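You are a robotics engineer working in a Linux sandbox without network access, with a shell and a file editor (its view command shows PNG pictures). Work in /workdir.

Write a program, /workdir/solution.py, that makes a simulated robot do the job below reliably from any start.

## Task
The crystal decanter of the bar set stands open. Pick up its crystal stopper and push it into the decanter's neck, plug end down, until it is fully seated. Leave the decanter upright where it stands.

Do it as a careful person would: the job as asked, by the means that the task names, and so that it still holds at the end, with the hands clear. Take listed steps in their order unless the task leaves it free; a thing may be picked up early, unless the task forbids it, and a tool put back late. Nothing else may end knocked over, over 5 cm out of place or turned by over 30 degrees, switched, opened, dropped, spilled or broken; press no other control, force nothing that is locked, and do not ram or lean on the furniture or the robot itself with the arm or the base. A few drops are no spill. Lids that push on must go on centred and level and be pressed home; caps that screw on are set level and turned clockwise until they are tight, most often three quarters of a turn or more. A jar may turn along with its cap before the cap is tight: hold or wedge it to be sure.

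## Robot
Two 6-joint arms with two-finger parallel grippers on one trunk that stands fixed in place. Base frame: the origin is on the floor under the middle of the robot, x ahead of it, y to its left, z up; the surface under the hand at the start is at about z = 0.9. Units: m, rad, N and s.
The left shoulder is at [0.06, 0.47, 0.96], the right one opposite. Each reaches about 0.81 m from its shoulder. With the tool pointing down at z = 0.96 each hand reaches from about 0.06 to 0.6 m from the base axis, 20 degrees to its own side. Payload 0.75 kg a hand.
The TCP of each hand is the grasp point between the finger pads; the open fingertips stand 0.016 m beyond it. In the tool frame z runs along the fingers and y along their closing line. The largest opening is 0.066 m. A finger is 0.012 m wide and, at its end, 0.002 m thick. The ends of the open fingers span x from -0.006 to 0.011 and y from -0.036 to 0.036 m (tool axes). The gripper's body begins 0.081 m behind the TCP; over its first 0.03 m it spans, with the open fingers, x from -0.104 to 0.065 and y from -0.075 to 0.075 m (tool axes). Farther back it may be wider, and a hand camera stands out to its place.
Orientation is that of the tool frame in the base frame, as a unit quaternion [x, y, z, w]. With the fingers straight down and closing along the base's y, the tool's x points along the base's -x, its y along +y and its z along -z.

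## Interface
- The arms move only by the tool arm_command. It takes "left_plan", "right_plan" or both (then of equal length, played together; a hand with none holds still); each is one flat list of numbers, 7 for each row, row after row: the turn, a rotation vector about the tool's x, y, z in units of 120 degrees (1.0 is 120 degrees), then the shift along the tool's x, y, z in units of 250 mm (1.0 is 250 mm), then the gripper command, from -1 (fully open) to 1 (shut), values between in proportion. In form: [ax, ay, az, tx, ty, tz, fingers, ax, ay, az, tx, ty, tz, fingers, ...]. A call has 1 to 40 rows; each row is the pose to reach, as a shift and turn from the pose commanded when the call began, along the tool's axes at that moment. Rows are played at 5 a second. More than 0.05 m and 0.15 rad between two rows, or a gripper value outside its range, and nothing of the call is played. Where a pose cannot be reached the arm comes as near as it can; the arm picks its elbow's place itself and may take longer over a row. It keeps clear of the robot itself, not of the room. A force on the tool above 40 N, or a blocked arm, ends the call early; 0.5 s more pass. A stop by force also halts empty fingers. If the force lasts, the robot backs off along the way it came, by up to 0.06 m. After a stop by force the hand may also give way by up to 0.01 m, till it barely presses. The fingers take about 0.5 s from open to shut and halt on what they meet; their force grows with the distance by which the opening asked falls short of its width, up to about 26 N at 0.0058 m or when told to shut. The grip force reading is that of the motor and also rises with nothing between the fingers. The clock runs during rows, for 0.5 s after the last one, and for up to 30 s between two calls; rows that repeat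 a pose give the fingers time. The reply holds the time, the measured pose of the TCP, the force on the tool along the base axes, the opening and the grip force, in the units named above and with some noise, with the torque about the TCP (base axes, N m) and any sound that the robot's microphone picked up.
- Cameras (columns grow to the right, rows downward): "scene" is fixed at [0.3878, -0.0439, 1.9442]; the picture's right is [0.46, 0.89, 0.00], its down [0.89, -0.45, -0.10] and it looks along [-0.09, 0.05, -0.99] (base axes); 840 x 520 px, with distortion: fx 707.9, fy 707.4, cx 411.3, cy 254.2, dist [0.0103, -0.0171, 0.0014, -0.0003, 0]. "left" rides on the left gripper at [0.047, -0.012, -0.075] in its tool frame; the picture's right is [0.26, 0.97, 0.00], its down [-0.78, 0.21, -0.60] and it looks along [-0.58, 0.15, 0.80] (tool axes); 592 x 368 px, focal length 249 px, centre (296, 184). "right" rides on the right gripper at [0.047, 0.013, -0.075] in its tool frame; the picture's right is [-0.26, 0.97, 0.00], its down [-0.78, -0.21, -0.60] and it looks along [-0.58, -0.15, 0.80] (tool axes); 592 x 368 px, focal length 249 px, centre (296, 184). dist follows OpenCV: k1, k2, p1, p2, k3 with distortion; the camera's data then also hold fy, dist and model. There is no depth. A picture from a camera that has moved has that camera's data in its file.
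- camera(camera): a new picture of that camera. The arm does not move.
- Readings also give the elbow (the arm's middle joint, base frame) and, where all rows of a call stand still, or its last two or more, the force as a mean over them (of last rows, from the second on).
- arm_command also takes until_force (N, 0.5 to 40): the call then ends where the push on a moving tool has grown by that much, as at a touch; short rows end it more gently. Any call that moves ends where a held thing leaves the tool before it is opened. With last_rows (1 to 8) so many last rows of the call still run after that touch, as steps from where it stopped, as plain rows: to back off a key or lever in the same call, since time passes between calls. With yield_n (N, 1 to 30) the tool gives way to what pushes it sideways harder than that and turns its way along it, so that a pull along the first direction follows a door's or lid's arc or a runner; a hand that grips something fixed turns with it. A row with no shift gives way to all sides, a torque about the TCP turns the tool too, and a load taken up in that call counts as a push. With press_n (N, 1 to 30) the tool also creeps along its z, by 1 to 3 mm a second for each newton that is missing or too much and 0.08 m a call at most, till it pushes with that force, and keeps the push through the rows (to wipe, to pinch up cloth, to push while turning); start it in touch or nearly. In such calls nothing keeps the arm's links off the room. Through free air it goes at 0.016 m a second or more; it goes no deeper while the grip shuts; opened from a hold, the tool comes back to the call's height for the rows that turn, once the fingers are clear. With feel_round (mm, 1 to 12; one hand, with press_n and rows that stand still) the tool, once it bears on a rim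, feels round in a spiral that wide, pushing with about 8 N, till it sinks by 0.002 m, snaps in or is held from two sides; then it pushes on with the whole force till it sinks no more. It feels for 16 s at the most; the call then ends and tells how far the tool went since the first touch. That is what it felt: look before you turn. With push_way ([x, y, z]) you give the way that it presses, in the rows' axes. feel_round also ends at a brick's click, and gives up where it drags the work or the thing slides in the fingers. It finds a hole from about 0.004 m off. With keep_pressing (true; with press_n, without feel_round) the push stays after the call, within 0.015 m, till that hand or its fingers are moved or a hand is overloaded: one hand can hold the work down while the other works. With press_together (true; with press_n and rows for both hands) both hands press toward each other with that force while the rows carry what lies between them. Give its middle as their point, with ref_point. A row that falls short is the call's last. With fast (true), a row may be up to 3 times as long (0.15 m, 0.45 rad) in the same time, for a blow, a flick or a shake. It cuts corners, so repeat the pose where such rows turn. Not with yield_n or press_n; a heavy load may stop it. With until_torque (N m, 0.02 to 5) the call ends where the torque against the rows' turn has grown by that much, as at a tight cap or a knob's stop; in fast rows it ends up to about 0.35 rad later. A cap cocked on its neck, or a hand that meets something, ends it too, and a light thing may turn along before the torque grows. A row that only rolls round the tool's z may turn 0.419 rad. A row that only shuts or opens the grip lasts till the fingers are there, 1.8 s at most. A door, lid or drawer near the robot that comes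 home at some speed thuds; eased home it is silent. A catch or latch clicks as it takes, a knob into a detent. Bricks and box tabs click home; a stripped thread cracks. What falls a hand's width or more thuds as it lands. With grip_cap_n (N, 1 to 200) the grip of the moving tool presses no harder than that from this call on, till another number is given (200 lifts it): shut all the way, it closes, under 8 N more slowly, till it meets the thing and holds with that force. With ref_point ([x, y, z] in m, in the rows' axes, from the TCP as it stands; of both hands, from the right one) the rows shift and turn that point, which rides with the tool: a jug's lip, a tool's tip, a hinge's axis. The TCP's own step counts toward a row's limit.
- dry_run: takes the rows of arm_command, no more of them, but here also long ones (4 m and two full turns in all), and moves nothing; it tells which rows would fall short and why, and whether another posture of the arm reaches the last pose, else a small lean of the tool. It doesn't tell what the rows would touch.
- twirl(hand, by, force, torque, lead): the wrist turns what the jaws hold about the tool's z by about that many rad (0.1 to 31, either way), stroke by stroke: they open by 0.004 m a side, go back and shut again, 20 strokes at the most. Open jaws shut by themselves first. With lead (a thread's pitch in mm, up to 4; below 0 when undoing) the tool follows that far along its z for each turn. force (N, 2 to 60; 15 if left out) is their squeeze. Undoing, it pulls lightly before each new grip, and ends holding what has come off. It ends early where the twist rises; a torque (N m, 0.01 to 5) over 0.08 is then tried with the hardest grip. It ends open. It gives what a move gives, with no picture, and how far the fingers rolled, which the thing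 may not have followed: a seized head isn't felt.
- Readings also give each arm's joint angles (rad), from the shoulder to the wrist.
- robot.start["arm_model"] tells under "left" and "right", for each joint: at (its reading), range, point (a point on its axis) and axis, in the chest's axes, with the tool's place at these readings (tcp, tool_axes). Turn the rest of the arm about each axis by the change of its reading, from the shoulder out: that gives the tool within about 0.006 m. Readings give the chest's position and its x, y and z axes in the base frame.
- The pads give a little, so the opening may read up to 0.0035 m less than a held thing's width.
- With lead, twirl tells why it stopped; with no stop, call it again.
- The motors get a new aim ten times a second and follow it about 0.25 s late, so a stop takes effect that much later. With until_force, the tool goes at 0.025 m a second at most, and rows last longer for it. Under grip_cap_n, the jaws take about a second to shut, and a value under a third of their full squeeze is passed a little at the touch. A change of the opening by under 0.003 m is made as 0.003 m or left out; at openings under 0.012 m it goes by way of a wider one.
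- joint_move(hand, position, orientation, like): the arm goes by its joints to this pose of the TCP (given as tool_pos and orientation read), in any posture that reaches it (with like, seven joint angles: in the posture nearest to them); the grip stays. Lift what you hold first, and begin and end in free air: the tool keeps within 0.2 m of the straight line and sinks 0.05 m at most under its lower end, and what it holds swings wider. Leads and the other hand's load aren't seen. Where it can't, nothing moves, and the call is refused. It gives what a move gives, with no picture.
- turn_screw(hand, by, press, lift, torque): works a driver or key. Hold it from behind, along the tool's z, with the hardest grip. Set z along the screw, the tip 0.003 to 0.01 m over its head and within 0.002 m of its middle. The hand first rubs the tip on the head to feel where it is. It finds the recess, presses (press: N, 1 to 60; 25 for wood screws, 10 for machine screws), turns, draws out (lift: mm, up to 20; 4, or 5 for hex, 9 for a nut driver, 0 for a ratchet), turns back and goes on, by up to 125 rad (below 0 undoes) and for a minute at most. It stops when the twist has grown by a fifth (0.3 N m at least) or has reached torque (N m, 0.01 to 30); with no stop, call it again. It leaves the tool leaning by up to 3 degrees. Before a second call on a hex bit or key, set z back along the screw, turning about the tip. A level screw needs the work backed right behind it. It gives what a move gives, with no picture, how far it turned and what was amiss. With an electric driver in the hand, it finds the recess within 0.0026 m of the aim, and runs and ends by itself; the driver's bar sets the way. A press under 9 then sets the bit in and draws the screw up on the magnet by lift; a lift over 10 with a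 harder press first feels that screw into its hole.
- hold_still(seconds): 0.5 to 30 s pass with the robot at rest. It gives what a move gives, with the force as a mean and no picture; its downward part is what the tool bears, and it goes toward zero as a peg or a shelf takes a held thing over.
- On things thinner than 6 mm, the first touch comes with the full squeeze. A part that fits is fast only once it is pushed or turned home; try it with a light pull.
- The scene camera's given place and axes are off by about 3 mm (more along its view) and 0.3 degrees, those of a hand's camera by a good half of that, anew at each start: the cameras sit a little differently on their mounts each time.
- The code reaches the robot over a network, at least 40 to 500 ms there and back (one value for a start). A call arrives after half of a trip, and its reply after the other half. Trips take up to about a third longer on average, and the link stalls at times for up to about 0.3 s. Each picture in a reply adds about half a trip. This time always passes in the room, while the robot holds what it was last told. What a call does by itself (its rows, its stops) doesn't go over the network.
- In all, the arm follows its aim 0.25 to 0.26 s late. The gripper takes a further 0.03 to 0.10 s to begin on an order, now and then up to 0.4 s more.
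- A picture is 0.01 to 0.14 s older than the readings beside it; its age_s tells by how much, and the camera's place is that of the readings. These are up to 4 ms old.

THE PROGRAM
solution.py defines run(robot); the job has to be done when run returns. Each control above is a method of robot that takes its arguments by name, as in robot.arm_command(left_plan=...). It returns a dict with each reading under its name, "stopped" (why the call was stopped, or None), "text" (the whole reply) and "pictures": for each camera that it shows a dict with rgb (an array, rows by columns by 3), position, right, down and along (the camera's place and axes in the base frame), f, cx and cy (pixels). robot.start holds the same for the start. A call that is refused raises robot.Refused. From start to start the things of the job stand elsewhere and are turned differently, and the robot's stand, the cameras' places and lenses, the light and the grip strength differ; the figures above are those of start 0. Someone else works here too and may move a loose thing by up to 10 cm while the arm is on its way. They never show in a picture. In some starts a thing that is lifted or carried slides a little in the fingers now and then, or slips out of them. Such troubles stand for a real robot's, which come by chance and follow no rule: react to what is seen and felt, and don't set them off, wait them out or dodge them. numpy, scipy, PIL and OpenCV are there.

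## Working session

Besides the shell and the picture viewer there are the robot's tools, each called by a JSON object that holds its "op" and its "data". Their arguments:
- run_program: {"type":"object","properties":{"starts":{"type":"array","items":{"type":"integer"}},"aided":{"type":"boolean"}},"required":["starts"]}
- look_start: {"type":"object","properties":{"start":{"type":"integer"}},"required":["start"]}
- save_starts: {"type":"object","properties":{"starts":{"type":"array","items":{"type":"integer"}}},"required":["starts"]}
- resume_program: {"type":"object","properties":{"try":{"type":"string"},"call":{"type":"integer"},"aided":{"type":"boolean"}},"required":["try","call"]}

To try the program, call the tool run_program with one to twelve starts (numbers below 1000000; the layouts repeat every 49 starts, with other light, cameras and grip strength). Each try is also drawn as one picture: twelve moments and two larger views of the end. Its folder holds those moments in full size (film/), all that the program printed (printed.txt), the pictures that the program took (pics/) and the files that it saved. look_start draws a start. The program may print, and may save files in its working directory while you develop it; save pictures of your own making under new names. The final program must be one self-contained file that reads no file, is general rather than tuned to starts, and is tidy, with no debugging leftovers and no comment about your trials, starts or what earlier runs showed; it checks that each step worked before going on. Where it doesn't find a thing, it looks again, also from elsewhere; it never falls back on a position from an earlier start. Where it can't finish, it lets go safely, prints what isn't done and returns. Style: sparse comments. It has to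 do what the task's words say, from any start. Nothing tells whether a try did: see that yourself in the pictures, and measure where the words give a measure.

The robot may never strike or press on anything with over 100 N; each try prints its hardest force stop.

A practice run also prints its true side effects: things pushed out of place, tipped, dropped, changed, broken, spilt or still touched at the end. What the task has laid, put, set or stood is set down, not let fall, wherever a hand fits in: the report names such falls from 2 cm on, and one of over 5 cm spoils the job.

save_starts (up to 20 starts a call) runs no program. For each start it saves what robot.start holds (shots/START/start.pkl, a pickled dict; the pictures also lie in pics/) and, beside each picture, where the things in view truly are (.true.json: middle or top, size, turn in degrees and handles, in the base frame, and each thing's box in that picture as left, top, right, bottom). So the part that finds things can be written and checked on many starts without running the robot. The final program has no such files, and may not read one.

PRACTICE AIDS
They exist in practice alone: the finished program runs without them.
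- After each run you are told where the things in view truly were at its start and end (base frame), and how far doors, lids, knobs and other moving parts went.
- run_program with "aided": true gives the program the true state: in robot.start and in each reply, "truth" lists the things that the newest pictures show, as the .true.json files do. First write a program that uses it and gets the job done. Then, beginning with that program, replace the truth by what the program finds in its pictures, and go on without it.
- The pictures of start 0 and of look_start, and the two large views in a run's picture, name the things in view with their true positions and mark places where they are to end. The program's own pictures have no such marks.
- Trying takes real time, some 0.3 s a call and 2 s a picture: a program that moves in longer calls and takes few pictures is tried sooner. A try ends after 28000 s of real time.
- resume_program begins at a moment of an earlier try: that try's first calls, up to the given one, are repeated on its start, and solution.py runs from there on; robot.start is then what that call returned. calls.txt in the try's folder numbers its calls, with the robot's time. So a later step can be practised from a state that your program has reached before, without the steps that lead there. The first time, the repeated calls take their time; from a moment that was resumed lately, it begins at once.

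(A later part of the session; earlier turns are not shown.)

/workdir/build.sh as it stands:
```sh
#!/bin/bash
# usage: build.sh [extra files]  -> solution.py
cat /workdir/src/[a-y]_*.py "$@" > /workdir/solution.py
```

```bash
cd /workdir && cat src/e_plan.py
```

```text
# ---------------------------------------------------------------- planning

CELL = 0.005
GRID = np.stack(np.meshgrid(np.arange(0.1, 0.9, CELL), np.arange(-0.6, 0.6, CELL), [TABLE], indexing="ij"), -1)[:, :, 0]
CLUTTER_HEIGHT = 0.12
HOVER = 0.012
APPROACH = 0.06
REGRASP_COST = 1.0
STOPPER_RADII = np.array([0.04, 0.017])
# The stopper in the tool frame, for each angle between its axis and the fingers.
HOLDS = np.array([inv(pointing(UP * HEAD, 0, angle * DEG)) for angle in range(-140, 141, 5)])


def distances(mask):
    return cv2.distanceTransform(np.pad(mask, 1).astype(np.uint8), cv2.DIST_L2, 5)[1:-1, 1:-1] * CELL


def lookup(grid, points):
    index = np.rint((points[..., :2] - GRID[0, 0, :2]) / CELL).astype(int).clip(0, np.array(grid.shape) - 1)
    return grid[index[..., 0], index[..., 1]]


def stopper_centres(places):
    return places[..., None, :3, 3] + places[..., None, :3, 2] * np.array([[HEAD], [0.012]])


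class Room:
    """What is known of the table: the decanter, the loose stopper, bare wood and clutter."""

    def __init__(self):
        self.decanter = self.stopper = None
        self.bare = np.zeros(GRID.shape[:2])
        self.uncluttered = np.ones(GRID.shape[:2])

    def chart(self, view):
        """Map the bare wood that joins up with the decanter's stand, and the clutter beyond it."""
        pixels = view.project(GRID)
        ours = np.ones_like(view.clear)
        for shape, place in ((DECANTER, self.decanter), (STOPPER, self.stopper)):
            if place is not None:
                view.cover(ours, shape, place)
        ours = sample(cv2.erode(ours, np.ones((7, 7))), pixels) < 0.5
        wood = sample(view.wood * (1 - view.busy), pixels, cv2.BORDER_CONSTANT) > 0.5
        near = (norm(GRID - self.decanter[:3, 3]) < 0.12) & (GRID[..., 0] > self.decanter[0, 3] - 0.04)
        hue = sample(blur(view.tones, 2), pixels)[..., 2]
        wood &= np.abs(hue - np.median(hue[near & (wood | ours)])) < 0.12
        wood |= ours & (distances(~wood) < 0.05) & np.maximum.accumulate(wood & ~ours)
        labels = cv2.connectedComponents(cv2.medianBlur(wood.astype(np.uint8), 7))[1]
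        bare = np.isin(labels, labels[near]) & (labels > 0)
        self.bare = distances(bare)
        self.uncluttered = distances(bare | ours | (~np.maximum.accumulate(bare) & (GRID[..., 0] < 0.45)))

    def depth(self, stopper):
        """How far the plug is in the neck; negative if it is elsewhere."""
        foot = stopper[:3, 3] - self.decanter[:3, 3]
        return LIP - foot[2] if norm(foot[:2]) < 0.01 and foot[2] > LIP / 2 else -1.0

    def fit_stopper(self, view, place, freedom):
        if self.decanter is not None and self.depth(place) > -0.005:
            view = view.without(DECANTER, self.decanter)
        return fit_shape(STOPPER, [view], place, freedom)

    def gaps(self, centres, radii):
        """The least gap between spheres and the decanter, and the least height over the table."""
        height = centres[..., 2] - TABLE
        if self.decanter is None:
            return (height - radii - LIP - 0.045).min(-1), (height - radii).min(-1)
        local = apply(inv(self.decanter), centres)
        body = norm((np.abs(local) - (0.045, 0.045, 0.155)).clip(0))
        neck = np.hypot((norm(local[..., :2]) - 0.029).clip(0), (local[..., 2] - LIP).clip(0))
        return (np.minimum(body, neck) - radii).min(-1), (height - radii).min(-1)

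    def stopper_gap(self, centres, radii):
        return ((norm(centres[..., None, :] - stopper_centres(self.stopper)) - STOPPER_RADII).min(-1) - radii).min(-1)

    def hazard(self, points):
        """How much bare wood is missing round the spot that the stopper would hit, falling from these points."""
        return (0.06 + 0.3 * (points[..., 2] - TABLE) - lookup(self.bare, points)).clip(0)

    def doubt(self, centres, radii):
        """How deep the spheres may reach into clutter, whose height is not known."""
        beside = radii + 0.01 - lookup(self.uncluttered, centres)
        return np.minimum(beside, TABLE + CLUTTER_HEIGHT + radii - centres[..., 2]).clip(0).max(-1)

    def strain(self, hand, tools, shape=OPEN_HAND):
        """The cost of tool poses: high near the arm's limits and near things, infinite where they can't be taken."""
        cost = np.full(tools.shape[:-2], np.inf)
        able = lean_of(tools) > 114 * DEG
        q = hand.joints(tools[able])
        ease = hand.arm.ease(q)
        able[able], q, ease = ease > 0.1, q[ease > 0.1], ease[ease > 0.1]
        centres, radii = hand.spheres(q, shape)
        gap, height = self.gaps(centres, radii)
        body = (centres[..., 2] - radii - TABLE)[:, 2 * len(FINGER_SPHERES):].min(-1)
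        gap = np.minimum(gap, 2 * body)
        value = (0.12 / (ease - 0.07)) ** 2 + (0.015 / np.maximum(gap, MM)) ** 2 + 8 * self.doubt(centres, radii)
        value += 0.1 * (q[:, 3] + q[:, 5]) ** 2
        cost[able] = np.where((gap > 0.008) & (height > 0.002), value, np.inf)
        return cost

    def route(self, hand, goal):
        """Joint angles to pass on the way to a tool pose: the shortest of some raised and drawn-in ways that is clear."""
        ends = []
        for tool in (hand.tool, goal):
            inward = (hand.arm.shoulder - tool[:3, 3]) * (1, 1, 0)
            q = hand.joints(pose([UP * rise + inward * share for rise in (0, 0.05, 0.12, 0.2) for share in (0, 0.12, 0.3)]) @ tool)
            ends.append(q[(hand.arm.ease(q) > 0.05) | (np.arange(len(q)) == 0)])
        routes = np.array([[hand.q, first, second, ends[1][0]] for first, second in itertools.product(*ends)])
        steps = np.diff(routes, axis=1)
        q = (routes[:, :-1, None] + steps[:, :, None] * np.linspace(0, 1, 20)[:, None]).reshape(len(routes), -1, 6)
        (centres, radii), astray = hand.spheres(q), 0
        if hand.held is not None:
            load = stopper_centres(hand.forward(q) @ hand.held)
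            centres, radii = np.concatenate([centres, load], -2), np.r_[radii, STOPPER_RADII]
            astray = (self.hazard(load[:, 1:, 0]) * norm(np.diff(load[:, :, 0], axis=1))).sum(1)
        gap = np.minimum(*self.gaps(centres, radii))
        if hand.held is None and self.stopper is not None:
            gap = np.minimum(gap, self.stopper_gap(centres, radii))
        shortfall = np.minimum(gap[:, [0, -1]].min(1), 0.04) - gap.min(1)
        length = norm(steps * (1, 1, 1, 0.3, 0.3, 0.1)).sum(1) + 0.05 * (norm(steps) > 0.01).sum(1)
        cost = length + 100 * shortfall.clip(0) + 40 * (0.04 - gap).clip(0).mean(1) + 100 * astray
        cost += 10 * self.doubt(centres, radii).max(1)
        if shortfall[cost.argmin()] > 0.02 and gap[cost.argmin()].min() < 0.005:
            raise Trouble(f"the {hand.name} arm has no clear way")
        return routes[cost.argmin()]

    def grasps(self, stoppers, hold):
        """Tool poses for each of the head's four sides, kept off the table."""
        tools = stoppers[..., None, :, :] @ QUARTERS @ inv(hold)
        short = (TABLE + 0.024 + 0.03 * np.abs(tools[..., 2, 1]) - tools[..., 2, 3]).clip(0)
        return tools @ pose(-UP * (short / np.maximum(-tools[..., 2, 2], 0.5))[..., None])

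    def grasp_costs(self, hand, stoppers, hold):
        tools = self.grasps(stoppers, hold)
        cost = self.strain(hand, tools) + 0.4 * ((lean_of(tools) / DEG - 150) / 30) ** 2
        cost[np.abs(tools[..., 2, 1]) > 0.65] = np.inf
        able = np.isfinite(cost)
        cost[able] = np.maximum(cost[able], self.strain(hand, backed(tools[able], APPROACH)))
        return cost

    def insertion(self, hand, hold):
        """The cost of inserting with this hold, and the stopper's pose with its foot level with the lip."""
        mouths = pose(self.decanter[:3, 3] + UP * LIP) @ turned(UP, np.arange(0, 360, 5) * DEG)
        angle = np.arctan2(-hold[0, 2], -hold[2, 2]) / DEG
        cost = self.strain(hand, shifted(mouths, UP * HOVER) @ inv(hold))
        cost += 0.5 * ((angle - 35) / 25) ** 2 + (max(angle - 48, 0) / 7) ** 2
        return cost.min(), mouths[cost.argmin()]

    def sighting(self, hand, over_mouth):
        """A pose short of the mouth and beside it, from which the held stopper doesn't hide the decanter."""
        heading, tilt = np.arctan2(over_mouth[1, 2], over_mouth[0, 2]), min(np.pi - lean_of(over_mouth), 30 * DEG)
        tool = pointing(over_mouth[:3, 3] - about(UP, heading) @ AHEAD * 0.075, heading, tilt)
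        swing = 0.08 / norm((tool[:3, 3] - hand.arm.shoulder)[:2])
        tools = pose(hand.arm.shoulder) @ turned(UP, (swing, -swing)) @ pose(-hand.arm.shoulder) @ tool
        places = tools[:, :3, 3]
        return tools[np.argmin(self.strain(hand, tools).clip(0, 99) + 20 * self.hazard(places) + 3 * norm(places - hand.tool[:3, 3]))]

    def lookouts(self, hand, target):
        """Tool poses that show the target between and beyond the fingertips, with their costs."""
        way = target - hand.arm.shoulder
        swing, tilt, distance = np.array(list(itertools.product((0, -25, 25), (15, 30, 45), (0.18, 0.24, 0.3)))).T
        tools = pointing(target, np.arctan2(way[1], way[0]) + swing * DEG, tilt * DEG)
        tools = tools @ pose(AHEAD * 0.035 - UP * distance[:, None])
        cost = self.strain(hand, tools) + distance + 0.005 * np.abs(tilt - 30) + 0.5 * norm(tools[:, :3, 3] - hand.tool[:3, 3])
        if self.decanter is not None and norm((target - self.decanter[:3, 3])[:2]) > 0.06:
            sight = ((tools @ hand.mount)[:, None, :3, 3] - target) * np.linspace(0.1, 1, 10)[:, None] + target
            cost += 30 * -self.gaps(sight, 0.035)[0].clip(None, 0)
        return [(value, hand, tool) for value, tool in zip(cost, tools) if np.isfinite(value)]

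    def shove(self, hand):
        """The cost of the best push that brings the stopper into the open, and its first and last tool poses."""
        head = middle_of(STOPPER, self.stopper) * (1, 1, 0) + UP * (TABLE + 0.03)
        way, heading, tilt, back = np.array(list(itertools.product(
            range(0, 360, 15), range(0, 360, 20), (0, 20, 40), (0.055, 0.07, 0.085)))).T
        ways = about(UP, way * DEG) @ AHEAD
        first, last = (pointing(head + ways * reach, heading * DEG, tilt * DEG) for reach in (-back[:, None], 0.03))
        path = np.array([shifted(first, UP * 0.09), shifted(first, UP * 0.04), first, (first + last) / 2, last])
        cost = self.strain(hand, path, SHUT_HAND).max(0).clip(0, 1e3)
        cost[(self.stopper_gap(*hand.spheres(hand.joints(path[:3]), SHUT_HAND)) < 0.003).any(0)] = np.inf
        outward = (head - self.decanter[:3, 3]) * (1, 1, 0)
        cost[ways @ outward < -0.1 * norm(outward)] = np.inf
        goal = head + ways * 0.065
        cost += 100 * (0.16 - norm(outward + ways * 0.065)).clip(0) + 200 * self.hazard(goal) + 10 * back
        best = cost.argmin()
        return cost[best], hand, first[best], last[best]

    def stands(self):
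        """Where the stopper could be set down."""
        spots = GRID[::6, ::6].reshape(-1, 3)
        spots = spots[(lookup(self.bare, spots) > 0.045) & (norm(spots - self.decanter[:3, 3]) > 0.115)]
        spots = spots[np.argsort(norm(spots - self.decanter[:3, 3]))[:120]]
        rests = resting(0, 15, 90)
        if self.stopper is not None and lean_of(self.stopper) > 120 * DEG:
            rests = np.vstack([rests, resting(102, 30)])
        return (pose(spots * (1, 1, 0))[:, None] @ rests).reshape(-1, 4, 4)


class Plan:
    """The cheapest chain of grasps and set-downs that ends with the stopper over the decanter's mouth."""

    def __init__(self, room, hands):
        self.room, self.stands = room, room.stands()
        self.options = list(itertools.product(hands, HOLDS))
        direct = np.array([room.insertion(*option)[0] for option in self.options])
        costs = np.array([room.grasp_costs(hand, self.stands, hold).min(-1) for hand, hold in self.options])
        self.rest = REGRASP_COST + (0.05 / lookup(room.bare, self.stands[:, :3, 3]).clip(0.03)) ** 2
        self.onward = direct
        for _ in range(3):
            self.after_stand = self.rest + (costs + self.onward[:, None]).min(0, initial=np.inf)
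            self.onward = np.minimum(direct, (costs + self.after_stand).min(1, initial=np.inf))

    def grasp(self, stopper):
        """The hand to take the stopper with and the tool's pose in the stopper's frame, or None."""
        costs = np.array([self.room.grasp_costs(hand, stopper, hold) for hand, hold in self.options]) + self.onward[:, None]
        option, side = np.unravel_index(costs.argmin(), costs.shape)
        if not np.isfinite(costs.min()):
            return None
        hand, hold = self.options[option]
        return hand, inv(stopper) @ self.room.grasps(stopper, hold)[side]

    def stand(self, hand):
        """Where to set the held stopper down for another grasp; None if it had better go straight to the decanter."""
        costs = self.room.grasp_costs(hand, self.stands, hand.held) + self.after_stand[:, None]
        direct = self.room.insertion(hand, hand.held)[0]
        if not np.isfinite(min(direct, costs.min(initial=np.inf))):
            raise Trouble("the stopper can't be brought to the decanter")
        if direct <= costs.min(initial=np.inf):
            return None
        stand, side = np.unravel_index(costs.argmin(), costs.shape)
        return self.stands[stand] @ QUARTERS[side]
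```

```bash
cd /workdir && cat src/f_job.py
```

```text
# ---------------------------------------------------------------- the job

SWEEP = [(0.42, 0.1), (0.42, -0.1), (0.5, 0.25), (0.35, -0.22), (0.55, 0.0), (0.3, 0.2), (0.45, 0.4), (0.45, -0.35)]
ENTERED = 0.006
MOST_STEPS, MOST_TROUBLES = 50, 7
JOINT_SPEEDS = np.array([0.35, 0.35, 0.45, 0.7, 0.7, 0.7])


class Job:
    def __init__(self, robot):
        self.robot, self.room = robot, Room()
        self.hands = [Hand(robot, name) for name in ("left", "right")]
        self.first_scene = self.scene = self.plan = self.taken_from = None
        self.near_mouth = False

    @property
    def holder(self):
        return next((hand for hand in self.hands if hand.held is not None), None)

    def travel(self, hand, goal):
        for other in self.hands:
            if other is not hand:
                self.park(other)
        self.move(hand, goal)

    def move(self, hand, goal):
        route, speeds = self.room.route(hand, goal), JOINT_SPEEDS * (1 if hand.held is None else 0.7)
        path = []
        for start, step in zip(route, np.diff(route, axis=0)):
            if step.any():
                path += list(start + step * eased(np.abs(step / speeds).max())[:, None])
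        hand.follow(path)

    def park(self, hand):
        home = hand.arm.shoulder + (0.22, 0, 0.24)
        if norm(hand.tool[:3, 3] - home) > 0.1:
            self.move(hand, pointing(home, 0, 0))

    def inspect(self, target):
        """A hand's view of a point, from a lookout at which the hand can place itself if there is one."""
        lookouts = sorted((item for hand in self.hands for item in self.room.lookouts(hand, target)), key=lambda item: item[0])
        for count, (_, hand, tool) in enumerate(lookouts[:16:3]):
            self.travel(hand, tool)
            view = hand.look(self.scene)
            if view.placed or hand.calibrated and count:
                return view
        return None

    def leads(self, shape, families):
        """Points at which the shape may be, each with the view that suggests it."""
        if shape is STOPPER:
            yield from ((spot, self.scene) for spot in newcomers(self.scene, self.first_scene)[:4])
        rests = np.vstack([family[::2] for family in families[:3]])
        for view in itertools.chain([self.scene], (self.inspect(np.array([*spot, TABLE + 0.05])) for spot in SWEEP)):
            for place, score in search(shape, view, rests)[:3] if view else ():
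                if score > 0.15:
                    yield middle_of(shape, place), view

    def locate(self, shape, families):
        """The shape's pose, once a hand's view bears it out."""
        tried = []
        for spot, view in self.leads(shape, families):
            if sum(norm(spot - other) < 0.03 for other in tried) < (1 if view is self.scene else 2):
                tried.append(spot)
                closer = self.inspect(spot)
                place, score = identify(shape, [closer, view], families, spot) if closer else (None, 0)
                if score > 0.24:
                    return place
        raise Trouble(f"the {'stopper' if shape is STOPPER else 'decanter'} can't be found")

    def on_decanter(self):
        """The stopper's pose if it is in the decanter's neck or on its lip."""
        room = self.room
        view = self.inspect(room.decanter[:3, 3] + UP * LIP)
        fits = [(None, 0)]
        for (depth, spread), yaw in itertools.product(((SEAT_DEPTH, 1), (0.01, 2), (0, 4)), range(0, 90, 15)) if view else ():
            place = pose(room.decanter[:3, 3] + UP * (LIP - depth)) @ turned(UP, yaw * DEG)
            place, score = room.fit_stopper(view, place, freedoms(spread, spread, 3, spread, spread, 5))
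            fits.append((place, score * glassiness(STOPPER, view, place)))
        place, score = ranked(fits)[0]
        return place if score > 0.24 else None

    def survey(self):
        """Find the decanter and the stopper afresh."""
        room = self.room
        for hand in self.hands:
            self.park(hand)
        self.scene = View(self.robot.camera(camera="scene")["pictures"]["scene"])
        self.first_scene = self.first_scene or self.scene
        room.decanter = room.stopper = None
        room.decanter = self.locate(DECANTER, [UPRIGHT])
        if self.near_mouth:
            room.stopper = self.on_decanter()
        if room.stopper is None:
            room.stopper = self.locate(STOPPER, RESTS)
        room.chart(self.scene)

    def pick(self, hand, grasp):
        room = self.room
        firsts = np.array([backed(room.stopper @ grasp, back) for back in (0.15, 0.12, 0.09, APPROACH)])
        self.travel(hand, firsts[np.isfinite(room.strain(hand, firsts)).argmax()])
        across = np.diag([0.3, 1.2, 0.3]) @ (room.stopper @ grasp)[:3, :3].T
        for back, spread, reference in ((APPROACH, 5, self.scene), (0.03, 3, self.scene), (0, 1.5, None)):
            view = hand.look(reference)
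            place, score = room.fit_stopper(view, room.stopper, freedoms(spread, spread, 0 if view.placed else spread, yaw=spread))
            if score < 0.22:
                raise Trouble("the stopper is not where it was")
            room.stopper = place
            hand.settle(backed(place @ grasp, back), across, tries=3 if back else 1)
        hand.set_grip(SHUT)
        if not HEAD_WIDTH - 0.005 < hand.width < HEAD_WIDTH + 0.003:
            raise Trouble("the fingers did not close on the stopper's head")
        self.taken_from, room.stopper = room.stopper, None
        hand.held, hand.snapped = inv(hand.tool) @ self.taken_from, False
        self.near_mouth = room.depth(self.taken_from) > -0.005
        if room.depth(self.taken_from) < ENTERED:
            hand.line(shifted(hand.tool, UP * 0.04))
            before = middle_of(STOPPER, hand.held)
            hand.look()
            if norm(middle_of(STOPPER, hand.held) - before) > 0.012 and not self.near_mouth:
                self.set_down(hand, self.taken_from)
                raise Trouble("the stopper slid in the fingers")

    def nudge(self):
        """Push a stopper that no hand can grasp to a better place."""
        cost, hand, first, last = min((self.room.shove(hand) for hand in self.hands), key=lambda item: item[0])
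        if cost >= 1e3:
            raise Trouble("no hand can get at the stopper")
        self.travel(hand, shifted(first, UP * 0.2))
        hand.look(self.scene)
        hand.set_grip(SHUT)
        hand.line(shifted(first, UP * 0.04))
        hand.line(first, 0.03)
        self.room.stopper = None
        hand.line(last, 0.025, touching=True)
        hand.line(shifted(between(hand.tool, first, 0.1), UP * 0.2))
        hand.set_grip(OPEN)

    def release(self, hand):
        """Open the fingers, free the one that may still touch, and lift them off."""
        place = hand.load
        hand.set_grip(OPEN)
        seen, score = self.room.fit_stopper(hand.look(), place, freedoms(2, 2, 2, 2, 2, 2))
        place, across = seen if score > 0.22 else place, hand.tool[:3, 1]
        offset = across * (across @ (middle_of(STOPPER, place) - hand.tool[:3, 3]))
        if norm(offset) > 1.5 * MM:
            hand.line(shifted(hand.tool, offset))
        hand.line(shifted(hand.tool, UP * 0.04), 0.04)
        hand.line(backed(hand.tool, 0.03))

    def set_down(self, hand, stand):
        self.travel(hand, shifted(stand, UP * 0.06) @ inv(hand.held))
        hand.look(self.scene)
        hand.line(shifted(stand, UP * 0.012) @ inv(hand.held))
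        for depth in (0.008, 0.02, 0.03):
            hand.line(shifted(stand, -UP * depth) @ inv(hand.held), 0.02, touching=True)
            if hand.load[2, 3] - stand[2, 3] > 0.005 - depth:
                break
        hand.relax()
        self.release(hand)
        self.room.stopper = stand if lean_of(stand) < 5 * DEG else None

    def insert(self, hand):
        """Bring the plug over the mouth and lower it into the neck."""
        room = self.room
        mouth = room.insertion(hand, hand.held)[1]

        def aim(rise):
            return pose(room.decanter[:3, 3] + UP * (LIP + rise), mouth[:3, :3]) @ inv(hand.held)

        self.travel(hand, room.sighting(hand, aim(0.03)))
        view = hand.look(self.scene)
        room.decanter, score = fit_shape(DECANTER, [view], room.decanter, freedoms(4, 4, 0 if view.placed else 3))
        if score < 0.18:
            room.decanter = None
            raise Trouble("the decanter is not where it was")
        self.near_mouth = True
        hand.line(aim(0.025), 0.06)
        for rise in (HOVER, 0.006):
            place, score = fit_shape(DECANTER, [hand.look()], room.decanter, freedoms(2, 2))
            if score > 0.16:
                room.decanter = place
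            hand.settle(aim(rise), np.diag([1, 1, 0.3]), tries=3)
        hand.line(aim(-0.012), 0.015, touching=True)
        if room.depth(hand.load) < ENTERED:
            hand.feel_round()
        if room.depth(hand.load) < ENTERED:
            raise Trouble("the plug did not find the mouth")

    def press(self, hand):
        """Push the plug home, let go, and see that it stays there."""
        room = self.room
        hand.line(shifted(hand.tool, UP * min(room.depth(hand.load) - SEAT_DEPTH - 0.004, -0.004)), 0.02, touching=True)
        gliding = min(hand.push, 13)
        for force in (13, 19, 24):
            hand.bear_down(gliding + force)
            if hand.snapped:
                break
        self.release(hand)
        room.stopper = self.on_decanter()
        if room.stopper is None or room.depth(room.stopper) < SEAT_DEPTH - 0.006:
            raise Trouble("the stopper is not seated")

    def withdraw(self):
        """After a failed step, lift the hands off whatever they are near."""
        self.room.stopper = None
        for hand in self.hands:
            if hand.held is not None:
                hand.relax()
            elif hand.grip == SHUT and hand.width > 0.01:
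                hand.set_grip(OPEN)
            if hand.tool[2, 3] < TABLE + LIP + 0.07:
                hand.line(shifted(hand.tool, UP * 0.04), 0.04)
            if hand.held is None and hand.grip == SHUT:
                hand.set_grip(OPEN)

    def finish(self):
        if self.holder:
            self.set_down(self.holder, self.taken_from)
        for hand in self.hands:
            self.park(hand)

    def step(self):
        """Do what is due next; True once the stopper is seated."""
        room, hand = self.room, self.holder
        if hand is None:
            if room.stopper is None or room.decanter is None:
                self.survey()
            self.plan = Plan(room, self.hands)
            grasp = self.plan.grasp(room.stopper)
            self.pick(*grasp) if grasp else self.nudge()
        elif room.decanter is None:
            self.set_down(hand, self.taken_from)
        elif room.depth(hand.load) >= ENTERED:
            self.press(hand)
            return True
        elif (stand := self.plan.stand(hand)) is not None:
            self.set_down(hand, stand)
        else:
            self.insert(hand)
        return False


def attempt(action):
    """The action's result, or None if it ran into trouble."""
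    try:
        return action()
    except Trouble as trouble:
        print(f"Trouble: {trouble}.")
        return None


def run(robot):
    job = Job(robot)
    seated, troubles = False, 0
    for _ in range(MOST_STEPS):
        seated = attempt(job.step)
        if seated is None:
            troubles += 1
            attempt(job.withdraw)
        if seated or troubles == MOST_TROUBLES:
            break
    attempt(job.finish)
    print("The stopper is seated." if seated else "Not done: the stopper is not seated in the decanter.")
```

```bash
cd /workdir && ./build.sh dbg.py && python -c "import ast;ast.parse(open('solution.py').read())" && cat t10.py dev.py summ.py tiles.py
```

```text
from dev import *
import sys
rng=np.random.default_rng(1)
def chain(room,hands):
    t0=time.time();P=Plan(room,hands);t1=time.time()-t0
    S=room.stopper;o=''
    for k in range(6):
        G=P.grasp(S)
        if G is None:
            t0=time.time();c,h,a,b=min((room.shove(h) for h in hands),key=lambda i:i[0]);w=(b-a)[:3,3];w/=norm(w)
            o+=' NUDGE %s c%.1f tilt %.0f %.1fs'%(h.name[0],c,180-lean_of(a)/DEG,time.time()-t0)
            if c>=1e3: o+=' !!';break
            S=room.stopper=shifted(S,w*.065);o+=' d%.0f'%(1000*norm((middle_of(STOPPER,S)-room.decanter[:3,3])[:2]));continue
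        h,g=G
        h.held=inv(g);tool=S@g
        o+=' | %s tilt %.0f ease %.2f'%(h.name[0],180-lean_of(tool)/DEG,h.arm.ease(h.joints(tool)))
        S=P.stand(h)
        if S is None:
            c,m=room.insertion(h,h.held);o+=' => tilt %.0f cost %.1f'%(180-lean_of(m@g)/DEG,c);break
        o+=' -> (%.2f %.2f L%.0f) tilt %.0f'%(*S[:2,3],lean_of(S)/DEG,180-lean_of(S@g)/DEG)
        if lean_of(S)>80*DEG:
            m=middle_of(STOPPER,S);yaw=np.arctan2(S[1,2],S[0,2]);S=pose(m*(1,1,0))@turned(UP,yaw)@resting(rng.choice([90,66.3]),360)[0]
            o+='L%.0f'%(lean_of(S)/DEG)
        room.stopper=S;h.held=None;P=Plan(room,hands)
    h=None
    for h in hands: h.held=None
    return o
for s in range(int(sys.argv[1]),49,6):
    r=FakeRobot(s);T=truth(s);v=View(r.start['pictures']['scene'])
    if s==25: T['crystal stopper']['centre']=[.53,.15]
    room=Room();t=T['crystal decanter'];room.decanter=standing(*t['centre'][:2],t['yaw']*DEG);room.stopper=standing(*T['crystal stopper']['centre'][:2],0)
    room.chart(v)
    hands=[Hand(r,n) for n in ('left','right')]
    for lean in (180,66.3,56):
        a,b=np.array(T['crystal stopper']['centre'][:2]),room.decanter[:2,3]
        while True:
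            xy=b+rng.normal(size=2)*.06
            if norm(xy-b)>.088 and lookup(room.bare,np.r_[xy,0])>.03: break
        yaw=rng.uniform(0,360)
        room.stopper=pose((*xy,0))@turned(UP,yaw*DEG)@resting(lean,360,roll=45*(lean==56))[0]
        print(s,'%.0f'%(1000*norm(b-xy)),'L%.0f y%.0f'%(lean,yaw),chain(room,hands),flush=True)
import glob,pickle,json,time
from PIL import Image
for _f in sorted(glob.glob('/workdir/src/[a-y]_*.py')): exec(compile(open(_f).read(),_f,'exec'))
np.set_printoptions(precision=2,suppress=True,linewidth=200)
STARTS=sorted(int(p.split('/')[-2]) for p in glob.glob('/workdir/shots/*/start.pkl'))
def start(s): return pickle.load(open(f'/workdir/shots/{s}/start.pkl','rb'))
def truth(s):
    o={}
    for s2 in (s,):
        for c in ('left','right','scene'):
            for t in json.load(open(f'/workdir/shots/{s2}/pics/000_{c}.true.json'))['things']: o[t['name']]=t
    if 'crystal stopper' not in o: o['crystal stopper']=dict(centre=[.48,.15,.932],yaw=-90)
    return o
def loadpic(f):
    p=json.load(open(f[:-4]+'.json'));p['rgb']=np.array(Image.open(f).convert('RGB'));return p
def draw(v,pts,box=None,S=3,size=130,gamma=.75):
    uv=v.project(pts);m=(uv.min(0)+uv.max(0))/2 if box is None else box
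    M=np.array([[S,0,S*(size/2-m[0])],[0,S,S*(size/2-m[1])]])
    im=cv2.warpAffine(((v.rgb/255)**gamma*255).astype(np.uint8),M,(int(size*S),int(size*S)),flags=cv2.INTER_CUBIC)
    for p,ok in zip(uv@M[:,:2].T+M[:,2],v.shows(uv)): cv2.circle(im,(int(round(p[0])),int(round(p[1]))),1,(0,255,0) if ok else (255,0,255),-1)
    return im
def tile(ims,cols):
    ims=list(ims)
    while len(ims)%cols: ims.append(np.zeros_like(ims[0]))
    return np.vstack([np.hstack(ims[i:i+cols]) for i in range(0,len(ims),cols)])
def label(im,t):
    cv2.putText(im,t,(3,14),0,.45,(255,255,0),1,cv2.LINE_AA);return im
def save(im,f='/workdir/pics/a.jpg'): Image.fromarray(im).save(f,quality=90)
def standing(x,y,yaw,z=TABLE): return pose((x,y,z),rot(UP*yaw))
def yaw_of(m): return np.arctan2(m[1,0]-m[0,1],m[0,0]+m[1,1])
class FakeRobot:
    def __init__(s,n): s.start=start(n)
import sys,glob,re
for d in sorted(glob.glob('runs/%s_start*'%sys.argv[1]),key=lambda d:int(d.split('start')[1])):
    L=open(d+'/log.txt').read().split('\n')
    print('#####',d)
    pat=sys.argv[2] if len(sys.argv)>2 else r'^(==|[a-zA-Z])|call|NOT'
    for l in L:
        if re.search(pat,l): print(l[:int(sys.argv[3]) if len(sys.argv)>3 else 200])
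import sys,numpy as np
from PIL import Image
T=[]
for a in sys.argv[1:]:
    if 'start' in a: im=np.array(Image.open(f'/workdir/runs/{a}/fits.jpg'));continue
    i=int(a);T.append(im[i//4*276:i//4*276+276,i%4*444:i%4*444+444])
c=min(3,len(T));T+=[T[0]*0]*(-len(T)%c)
Image.fromarray(np.vstack([np.hstack(T[i:i+c]) for i in range(0,len(T),c)])).save('/workdir/pics/a.jpg',quality=88)
```

{"op": "run_program", "data": {"starts": [15,16,17,19,20,22,23,24], "aided": true}}

```text
start 15: the program ran to its end; ended at 83 s after 37 calls; force stops 0; side effects: none; picture: runs/023_start15/film.png
truly, at the start (base frame, m): crystal decanter middle [0.344, -0.033, 0.994], turned 69.0 degrees; crystal stopper middle [0.43, 0.1, 0.932], turned -90.0 degrees
truly, at the end (base frame, m): crystal decanter middle [0.344, -0.033, 0.994], turned 69.0 degrees; crystal stopper middle [0.344, -0.033, 1.099], turned -65.0 degrees
truly, parts that move: tablet lid turns from 0 (shut) to 126 (open) degrees: 126.5 at the start, 126.5 to 126.5 on the way, 126.5 at the end
sur; picL; insL; preL; on_; The stopper is seated. | ([0.344, -0.033, 1.099], 0)

start 16: the program ran to its end; ended at 123 s after 61 calls; force stops 0; side effects: none; picture: runs/023_start16/film.png
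truly, at the start (base frame, m): crystal decanter middle [0.458, -0.137, 0.994], turned 8.0 degrees; sticky notes middle [0.585, 0.355, 0.905], turned -108.0 degrees; crystal stopper middle [0.43, 0.15, 0.932], turned -90.0 degrees; felt buffing block middle [0.625, 0.465, 0.916], turned -15.0 degrees
truly, at the end (base frame, m): crystal decanter middle [0.458, -0.137, 0.994], turned 8.0 degrees; crystal stopper middle [0.457, -0.137, 1.091], turned -140.0 degrees; sticky notes middle [0.585, 0.355, 0.905], turned -108.0 degrees
truly, parts that move: tablet lid turns from 0 (shut) to 126 (open) degrees: 126.5 at the start, 126.5 to 126.5 on the way, 126.5 at the end
sur; picL; setL; picR; insR; preR; on_; The stopper is seated. | ([0.457, -0.137, 1.091], 0)

start 17: the program ran to its end; ended at 72 s after 37 calls; force stops 0; side effects: none; picture: runs/023_start17/film.png
truly, at the start (base frame, m): crystal decanter middle [0.317, 0.031, 0.994], turned -128.0 degrees; crystal stopper middle [0.38, 0.15, 0.932], turned -90.0 degrees; sticky notes middle [0.535, 0.355, 0.905], turned -108.0 degrees; stoneware mug middle [0.632, 0.243, 0.955], turned -90.0 degrees; cut glass tumbler middle [0.628, -0.274, 0.958], turned -69.0 degrees
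truly, at the end (base frame, m): crystal decanter middle [0.317, 0.031, 0.994], turned -129.0 degrees; cut glass tumbler middle [0.628, -0.274, 0.958], turned -69.0 degrees; crystal stopper middle [0.317, 0.031, 1.099], turned -60.0 degrees
truly, parts that move: tablet lid turns from 0 (shut) to 126 (open) degrees: 126.5 at the start, 126.5 to 126.5 on the way, 126.5 at the end
sur; picL; insL; preL; on_; The stopper is seated. | ([0.317, 0.031, 1.099], 0)

start 19: the program ran to its end; ended at 675 s after 265 calls; force stops 0; side effects: none; picture: runs/023_start19/film.png
truly, at the start (base frame, m): crystal decanter middle [0.377, -0.092, 0.994], turned -83.0 degrees; crystal stopper middle [0.43, 0.2, 0.932], turned -90.0 degrees; sticky notes middle [0.585, 0.405, 0.905], turned -108.0 degrees; felt buffing block middle [0.625, 0.515, 0.916], turned -15.0 degrees
truly, at the end (base frame, m): crystal decanter middle [0.378, -0.092, 0.994], turned -82.0 degrees; crystal stopper middle [0.377, -0.091, 1.091], turned 103.0 degrees
truly, parts that move: tablet lid turns from 0 (shut) to 126 (open) degrees: 126.5 at the start, 126.5 to 126.5 on the way, 126.5 at the end
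sur; picL; setL; picR; insR; Trouble: the stopper slipped out of the fingers.; sur; picL; setL; picR; insR; Trouble: the stopper slipped out of the fingers.; sur; nud; sur; picL; setL; Trouble: the stopper slipped out of the fingers.; sur; picL; setL; sur; picL; insL; FEEL; Trouble: the plug did not find the mouth.; insL; preL; Trouble: the stopper slipped out of the fingers.; sur; on_; picR; insR; FEEL; preR; on_; The stopper is seated. | ([0.377, -0.091, 1.091], 0)

start 20: the program ran to its end; ended at 90 s after 41 calls; force stops 0; side effects: none; picture: runs/023_start20/film.png
truly, at the start (base frame, m): crystal decanter middle [0.312, -0.052, 0.994], turned -100.0 degrees; crystal stopper middle [0.38, 0.1, 0.932], turned -90.0 degrees; cut glass tumbler middle [0.628, -0.324, 0.958], turned -69.0 degrees; leather coaster middle [0.631, -0.325, 0.911], turned -90.0 degrees; sticky notes middle [0.535, 0.305, 0.905], turned -108.0 degrees; stoneware mug middle [0.632, 0.193, 0.955], turned -90.0 degrees
truly, at the end (base frame, m): crystal decanter middle [0.312, -0.052, 0.994], turned -100.0 degrees; crystal stopper middle [0.312, -0.052, 1.099], turned -64.0 degrees
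truly, parts that move: tablet lid turns from 0 (shut) to 126 (open) degrees: 126.5 at the start, 126.5 to 126.5 on the way, 126.5 at the end
sur; picL; insL; preL; on_; The stopper is seated. | ([0.312, -0.052, 1.099], 0)

start 22: the program ran to its end; ended at 138 s after 64 calls; force stops 0; side effects: none; picture: runs/023_start22/film.png
truly, at the start (base frame, m): crystal decanter middle [0.372, -0.121, 0.994], turned -169.0 degrees; crystal stopper middle [0.43, 0.15, 0.932], turned -90.0 degrees; sticky notes middle [0.585, 0.355, 0.905], turned -108.0 degrees; felt buffing block middle [0.625, 0.465, 0.916], turned -15.0 degrees
truly, at the end (base frame, m): crystal decanter middle [0.372, -0.121, 0.994], turned -169.0 degrees; crystal stopper middle [0.372, -0.121, 1.099], turned -130.0 degrees; sticky notes middle [0.585, 0.355, 0.905], turned -108.0 degrees
truly, parts that move: tablet lid turns from 0 (shut) to 126 (open) degrees: 126.5 at the start, 126.5 to 126.5 on the way, 126.5 at the end
sur; picL; setL; picR; insR; preR; on_; The stopper is seated. | ([0.372, -0.121, 1.099], 0)

start 23: the program ran to its end; ended at 146 s after 66 calls; force stops 0; side effects: none; picture: runs/023_start23/film.png
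truly, at the start (base frame, m): crystal decanter middle [0.472, -0.02, 0.994], turned 15.0 degrees; crystal stopper middle [0.43, 0.15, 0.932], turned -90.0 degrees
truly, at the end (base frame, m): crystal decanter middle [0.472, -0.02, 0.994], turned 14.0 degrees; sticky notes middle [0.585, 0.355, 0.905], turned -108.0 degrees
truly, parts that move: tablet lid turns from 0 (shut) to 126 (open) degrees: 126.5 at the start, 126.5 to 126.5 on the way, 126.5 at the end
sur; picL; setL; picR; insR; FEEL; preR; on_; The stopper is seated. | ([0.472, -0.02, 1.099], 0)

start 24: the program ran to its end; ended at 213 s after 97 calls; force stops 0; side effects: none; picture: runs/023_start24/film.png
truly, at the start (base frame, m): crystal decanter middle [0.446, -0.082, 0.994], turned -115.0 degrees; crystal stopper middle [0.48, 0.2, 0.932], turned -90.0 degrees; sticky notes middle [0.635, 0.405, 0.905], turned -108.0 degrees; felt buffing block middle [0.675, 0.515, 0.916], turned -15.0 degrees
truly, at the end (base frame, m): crystal decanter middle [0.446, -0.082, 0.994], turned -116.0 degrees; crystal stopper middle [0.446, -0.082, 1.099], turned 45.0 degrees
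truly, parts that move: tablet lid turns from 0 (shut) to 126 (open) degrees: 126.5 at the start, 126.5 to 126.5 on the way, 126.5 at the end
sur; picL; Trouble: the stopper slipped out of the fingers.; sur; picL; setL; Trouble: the stopper slipped out of the fingers.; sur; picR; insR; preR; on_; The stopper is seated. | ([0.446, -0.082, 1.099], 0)
```

```bash
cd /workdir && for s in 16 19 22; do echo "#### $s"; awk '/^== insert/{buf=""} {buf=buf"\n"$0} END{print buf}' runs/023_start$s/log.txt | grep -v tile | cut -c1-230; done
```

```text
#### 16

== insert t 88.1 call 42 right
    TRUE sto [0.443, -0.253, 1.153] y-151.0 t9 dec [0.458, -0.137, 0.994] y8.0 t0
  look right NOT PLACED [0. 0. 0. 0. 0. 0.] held 0.35 d [-0.1 -0.2  0.4] [-0.2  0.1 -0.1] at [ 431.1 -252.8 1124.6]
  fit insert D 0.42 [ 451.2 -133.7  902.9] d [1.3 3.4 2.9 0.  0.  0. ]
    TRUE sto [0.458, -0.139, 1.149] y-141.0 t1 dec [0.458, -0.137, 0.994] y8.0 t0
  look right - [0. 0. 0. 0. 0. 0.] held 0.37 d [ 0.1  0.1 -0.1] [0.  0.  0.2] at [ 449.7 -136.  1119.8]
  fit insert D 0.25 [ 449.5 -134.8  902.9] d [-1.6 -1.2  0.   0.   0.   0. ]
  settle 2 [ 0.2  0.5  1.1 -0.2 -0.   0.4]
    TRUE sto [0.457, -0.137, 1.132] y-141.0 t0 dec [0.458, -0.137, 0.994] y8.0 t0
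  look right - [0. 0. 0. 0. 0. 0.] held 0.36 d [-0.1 -0.  -0. ] [-0.1 -0.  -0. ] at [ 449.5 -133.8 1102.9]
  fit insert D 0.38 [ 449.5 -135.   902.9] d [-0.  -0.2  0.   0.   0.   0. ]
  settle 1 [ 0.1 -0.7  0.5  0.2  0.2 -0.4]
    call 51 t 103.9 [0.4581, -0.1352, 1.1237] [15.5, 13.4, 6.5] 0.0602 
== press t 103.9 call 51 right
    call 52 t 105.7 [0.4578, -0.136, 1.1137] [15.7, 12.6, 6.3] 0.0602 
    call 53 t 108.8 [0.4566, -0.1371, 1.1117] [0.2, 0.5, -1.1] 0.0602 heard: snap | stopped in row 12 (right hand): the force on the tool changed by as much as was asked; the commanded pose now lies on the row's line, as far along
    call 54 t 110.6 [0.4564, -0.1373, 1.1116] [-4.1, -3.8, -3.4] 0.0661 
    TRUE sto [0.458, -0.137, 1.099] y-141.0 t0 dec [0.458, -0.137, 0.994] y8.0 t0
  look right - [0. 0. 0. 0. 0. 0.]
  fit release S 0.29 [ 448.3 -134.2 1068.5] d [-2.9 -0.5 -0.6 -3.   2.4  0.5]
    call 56 t 112.1 [0.4551, -0.1361, 1.1116] [-2.1, -2.2, -1.5] 0.0661 
    call 57 t 114.3 [0.4536, -0.1352, 1.1484] [-12.6, -10.6, -9.6] 0.0661 heard: pop
    call 58 t 116.0 [0.4388, -0.1464, 1.1649] [9.4, 7.3, -0.2] 0.0661 
== on_decanter t 116.0 call 58
    call 59 t 118.2 [0.369, -0.2148, 1.2302] [2.1, 3.7, -6.9] 0.0661 
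    TRUE sto [0.457, -0.137, 1.091] y-140.0 t0 dec [0.458, -0.137, 0.994] y8.0 t0
  look right placed [-0.4 -0.7 -0.2 -0.1 -0.  -0. ]
  on_decanter 0.36 gl 1.00 depth 29.2 lean 0.4 [ 448.9 -135.7 1062.7   -0.2    0.3   41.3]
The stopper is seated.
#### 19

== insert t 591.3 call 236 right
    TRUE sto [0.443, -0.205, 1.168] y99.0 t93 dec [0.377, -0.091, 0.994] y-83.0 t0
  look right placed [-0.3  0.3  0.2  0.1  0.1  0.1] held 0.34 d [-0.  -0.2  0.3] [-0.1 -0.1  0.1] at [ 438.5 -175.1 1171.8]
  fit insert D 0.29 [374.5 -92.3 900. ] d [-0.9 -0.3  0.   0.   0.   0. ]
    TRUE sto [0.376, -0.091, 1.145] y104.0 t1 dec [0.377, -0.091, 0.994] y-83.0 t0
  look right - [0. 0. 0. 0. 0. 0.] held 0.36 d [ 0.   0.2 -0.1] [0.3 0.3 0.1] at [ 374.   -92.7 1116.2]
  fit insert D 0.31 [376.3 -91.8 900. ] d [1.8 0.5 0.  0.  0.  0. ]
  settle 3 [-1.1 -0.6  0.7  0.2 -0.2  0.1]
    TRUE sto [0.377, -0.09, 1.129] y105.0 t1 dec [0.377, -0.091, 0.994] y-83.0 t0
  look right - [0. 0. 0. 0. 0. 0.] held 0.36 d [-0.1  0.   0.1] [ 0.1 -0.1  0. ] at [ 375.5  -92.  1099.7]
  fit insert D 0.31 [376.2 -92.  900. ] d [-0.1 -0.2  0.   0.   0.   0. ]
  settle 1 [ 1.1  0.6 -0.7  0.1 -0.4  0.1]
    call 249 t 627.3 [0.3727, -0.0858, 1.1254] [8.6, 3.8, 14.3] 0.0607 
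    call 250 t 636.9 [0.3747, -0.0833, 1.097] [-8.0, -6.3, -3.4] 0.0605 the right tool went since the first touch: [0.0031, 0.0024, -0.0284] | stopped in row 15 (right hand): it sank and bears again, or is held from two sides; the
== press t 636.9 call 250 right
    call 251 t 638.8 [0.3745, -0.0818, 1.0969] [-1.2, -2.6, 7.1] 0.0605 
    call 252 t 641.0 [0.3713, -0.0809, 1.0958] [-7.2, -5.1, -2.4] 0.0605 stopped in row 6 (right hand): the force on the tool changed by as much as was asked; the commanded pose now lies on the row's line, as far along as the tool
    call 253 t 644.8 [0.3698, -0.0822, 1.0934] [-6.6, -4.8, -3.0] 0.0607 stopped in row 14 (right hand): the force on the tool changed by as much as was asked; the commanded pose now lies on the row's line, as far along as the too
    call 254 t 650.4 [0.3675, -0.084, 1.0596] [-3.9, -2.1, -2.3] 0.0495 stopped in row 22 (right hand): the held thing left the tool; the commanded pose is now the measured one
    call 255 t 652.6 [0.3675, -0.084, 1.0597] [2.2, 1.2, 1.6] 0.066 
    TRUE sto [0.377, -0.091, 1.091] y103.0 t0 dec [0.378, -0.092, 0.994] y-82.0 t0
  look right - [0. 0. 0. 0. 0. 0.]
  fit release S 0.13 [ 376.1  -80.1 1025.6] d [ 0.8  1.3  0.9  0.2  0.  -1.1]
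    call 257 t 655.8 [0.3688, -0.0829, 1.0948] [0.8, -0.2, -7.7] 0.066 
    call 258 t 657.9 [0.3739, -0.1094, 1.1016] [13.2, 8.4, 0.5] 0.066 
== on_decanter t 657.9 call 258
    call 259 t 659.1 [0.0015, -0.1921, 0.9095] [-1.2, 17.4, 9.5] 0.066 
    call 260 t 660.2 [0.0013, -0.1923, 0.9095] [-1.5, 16.2, 10.3] 0.066 
    call 261 t 666.7 [0.3005, -0.1858, 1.2235] [2.4, 0.4, -7.9] 0.066 
  look right placed [-0.4 -0.7 -0.   0.   0.1 -0. ]
  on_decanter 0.40 gl 1.00 depth 27.3 lean 0.1 [ 375.1  -92.1 1061.7    0.1    0.    12.6]
The stopper is seated.
#### 22

== insert t 97.0 call 44 right
    TRUE sto [0.373, -0.243, 1.159] y-142.0 t9 dec [0.372, -0.121, 0.994] y-169.0 t0
  look right NOT PLACED [0. 0. 0. 0. 0. 0.] held 0.39 d [-0.1 -0.2  0.4] [-0.2  0.   0.2] at [ 363.9 -248.5 1128.1]
  fit insert D 0.41 [ 366.  -124.4  901. ] d [0.3 0.4 1.  0.  0.  0. ]
    TRUE sto [0.371, -0.122, 1.148] y-130.0 t1 dec [0.372, -0.121, 0.994] y-169.0 t0
  look right - [0. 0. 0. 0. 0. 0.] held 0.38 d [-0.1  0.1 -0. ] [ 0.4 -0.2  0.2] at [ 365.4 -123.8 1116.5]
  fit insert D 0.32 [ 364.7 -124.4  901. ] d [-1.4  0.   0.   0.   0.   0. ]
  settle 3 [ 2.1 -0.3  1.2 -0.2  0.5 -0.2]
    TRUE sto [0.37, -0.123, 1.131] y-129.0 t1 dec [0.372, -0.121, 0.994] y-169.0 t0
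  look right - [0. 0. 0. 0. 0. 0.] held 0.37 d [-0.   0.  -0.1] [ 0.   0.1 -0.2] at [ 364.2 -125.7 1099.9]
  fit insert D 0.28 [ 365.6 -124.4  901. ] d [ 0.9 -0.1  0.   0.   0.   0. ]
  settle 2 [ 0.5  0.8  0.3  0.2 -0.  -0.3]
    call 55 t 118.4 [0.3728, -0.1216, 1.1252] [10.8, 12.7, 5.1] 0.0603 
== press t 118.4 call 55 right
    call 56 t 120.4 [0.3726, -0.122, 1.1156] [10.1, 11.6, 5.0] 0.0603 
    call 57 t 123.3 [0.3714, -0.1233, 1.114] [-5.3, -5.8, -6.5] 0.0603 heard: snap | stopped in row 11 (right hand): the force on the tool changed by as much as was asked; the commanded pose now lies on the row's line, as far alon
    call 58 t 125.5 [0.3715, -0.1235, 1.1141] [-1.7, -2.3, -1.1] 0.0659 
    TRUE sto [0.372, -0.121, 1.099] y-130.0 t0 dec [0.372, -0.121, 0.994] y-169.0 t0
  look right - [0. 0. 0. 0. 0. 0.]
  fit release S 0.32 [ 369.1 -122.3 1066.8] d [ 2.5  0.5 -0.8 -2.9  1.8  1.3]
    call 60 t 128.2 [0.3709, -0.1232, 1.1511] [-8.3, -8.1, -8.9] 0.0659 
    call 61 t 130.2 [0.3593, -0.1403, 1.1715] [1.8, 3.9, -5.8] 0.0659 
== on_decanter t 130.2 call 61
    call 62 t 132.5 [0.2917, -0.2129, 1.2279] [2.6, 0.1, -7.2] 0.0659 
  look right placed [-0.3 -0.3  0.3 -0.   0.  -0. ]
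  on_decanter 0.47 gl 1.00 depth 21.7 lean 0.0 [ 365.6 -124.5 1068.4    0.     0.    49.5]
The stopper is seated.
```

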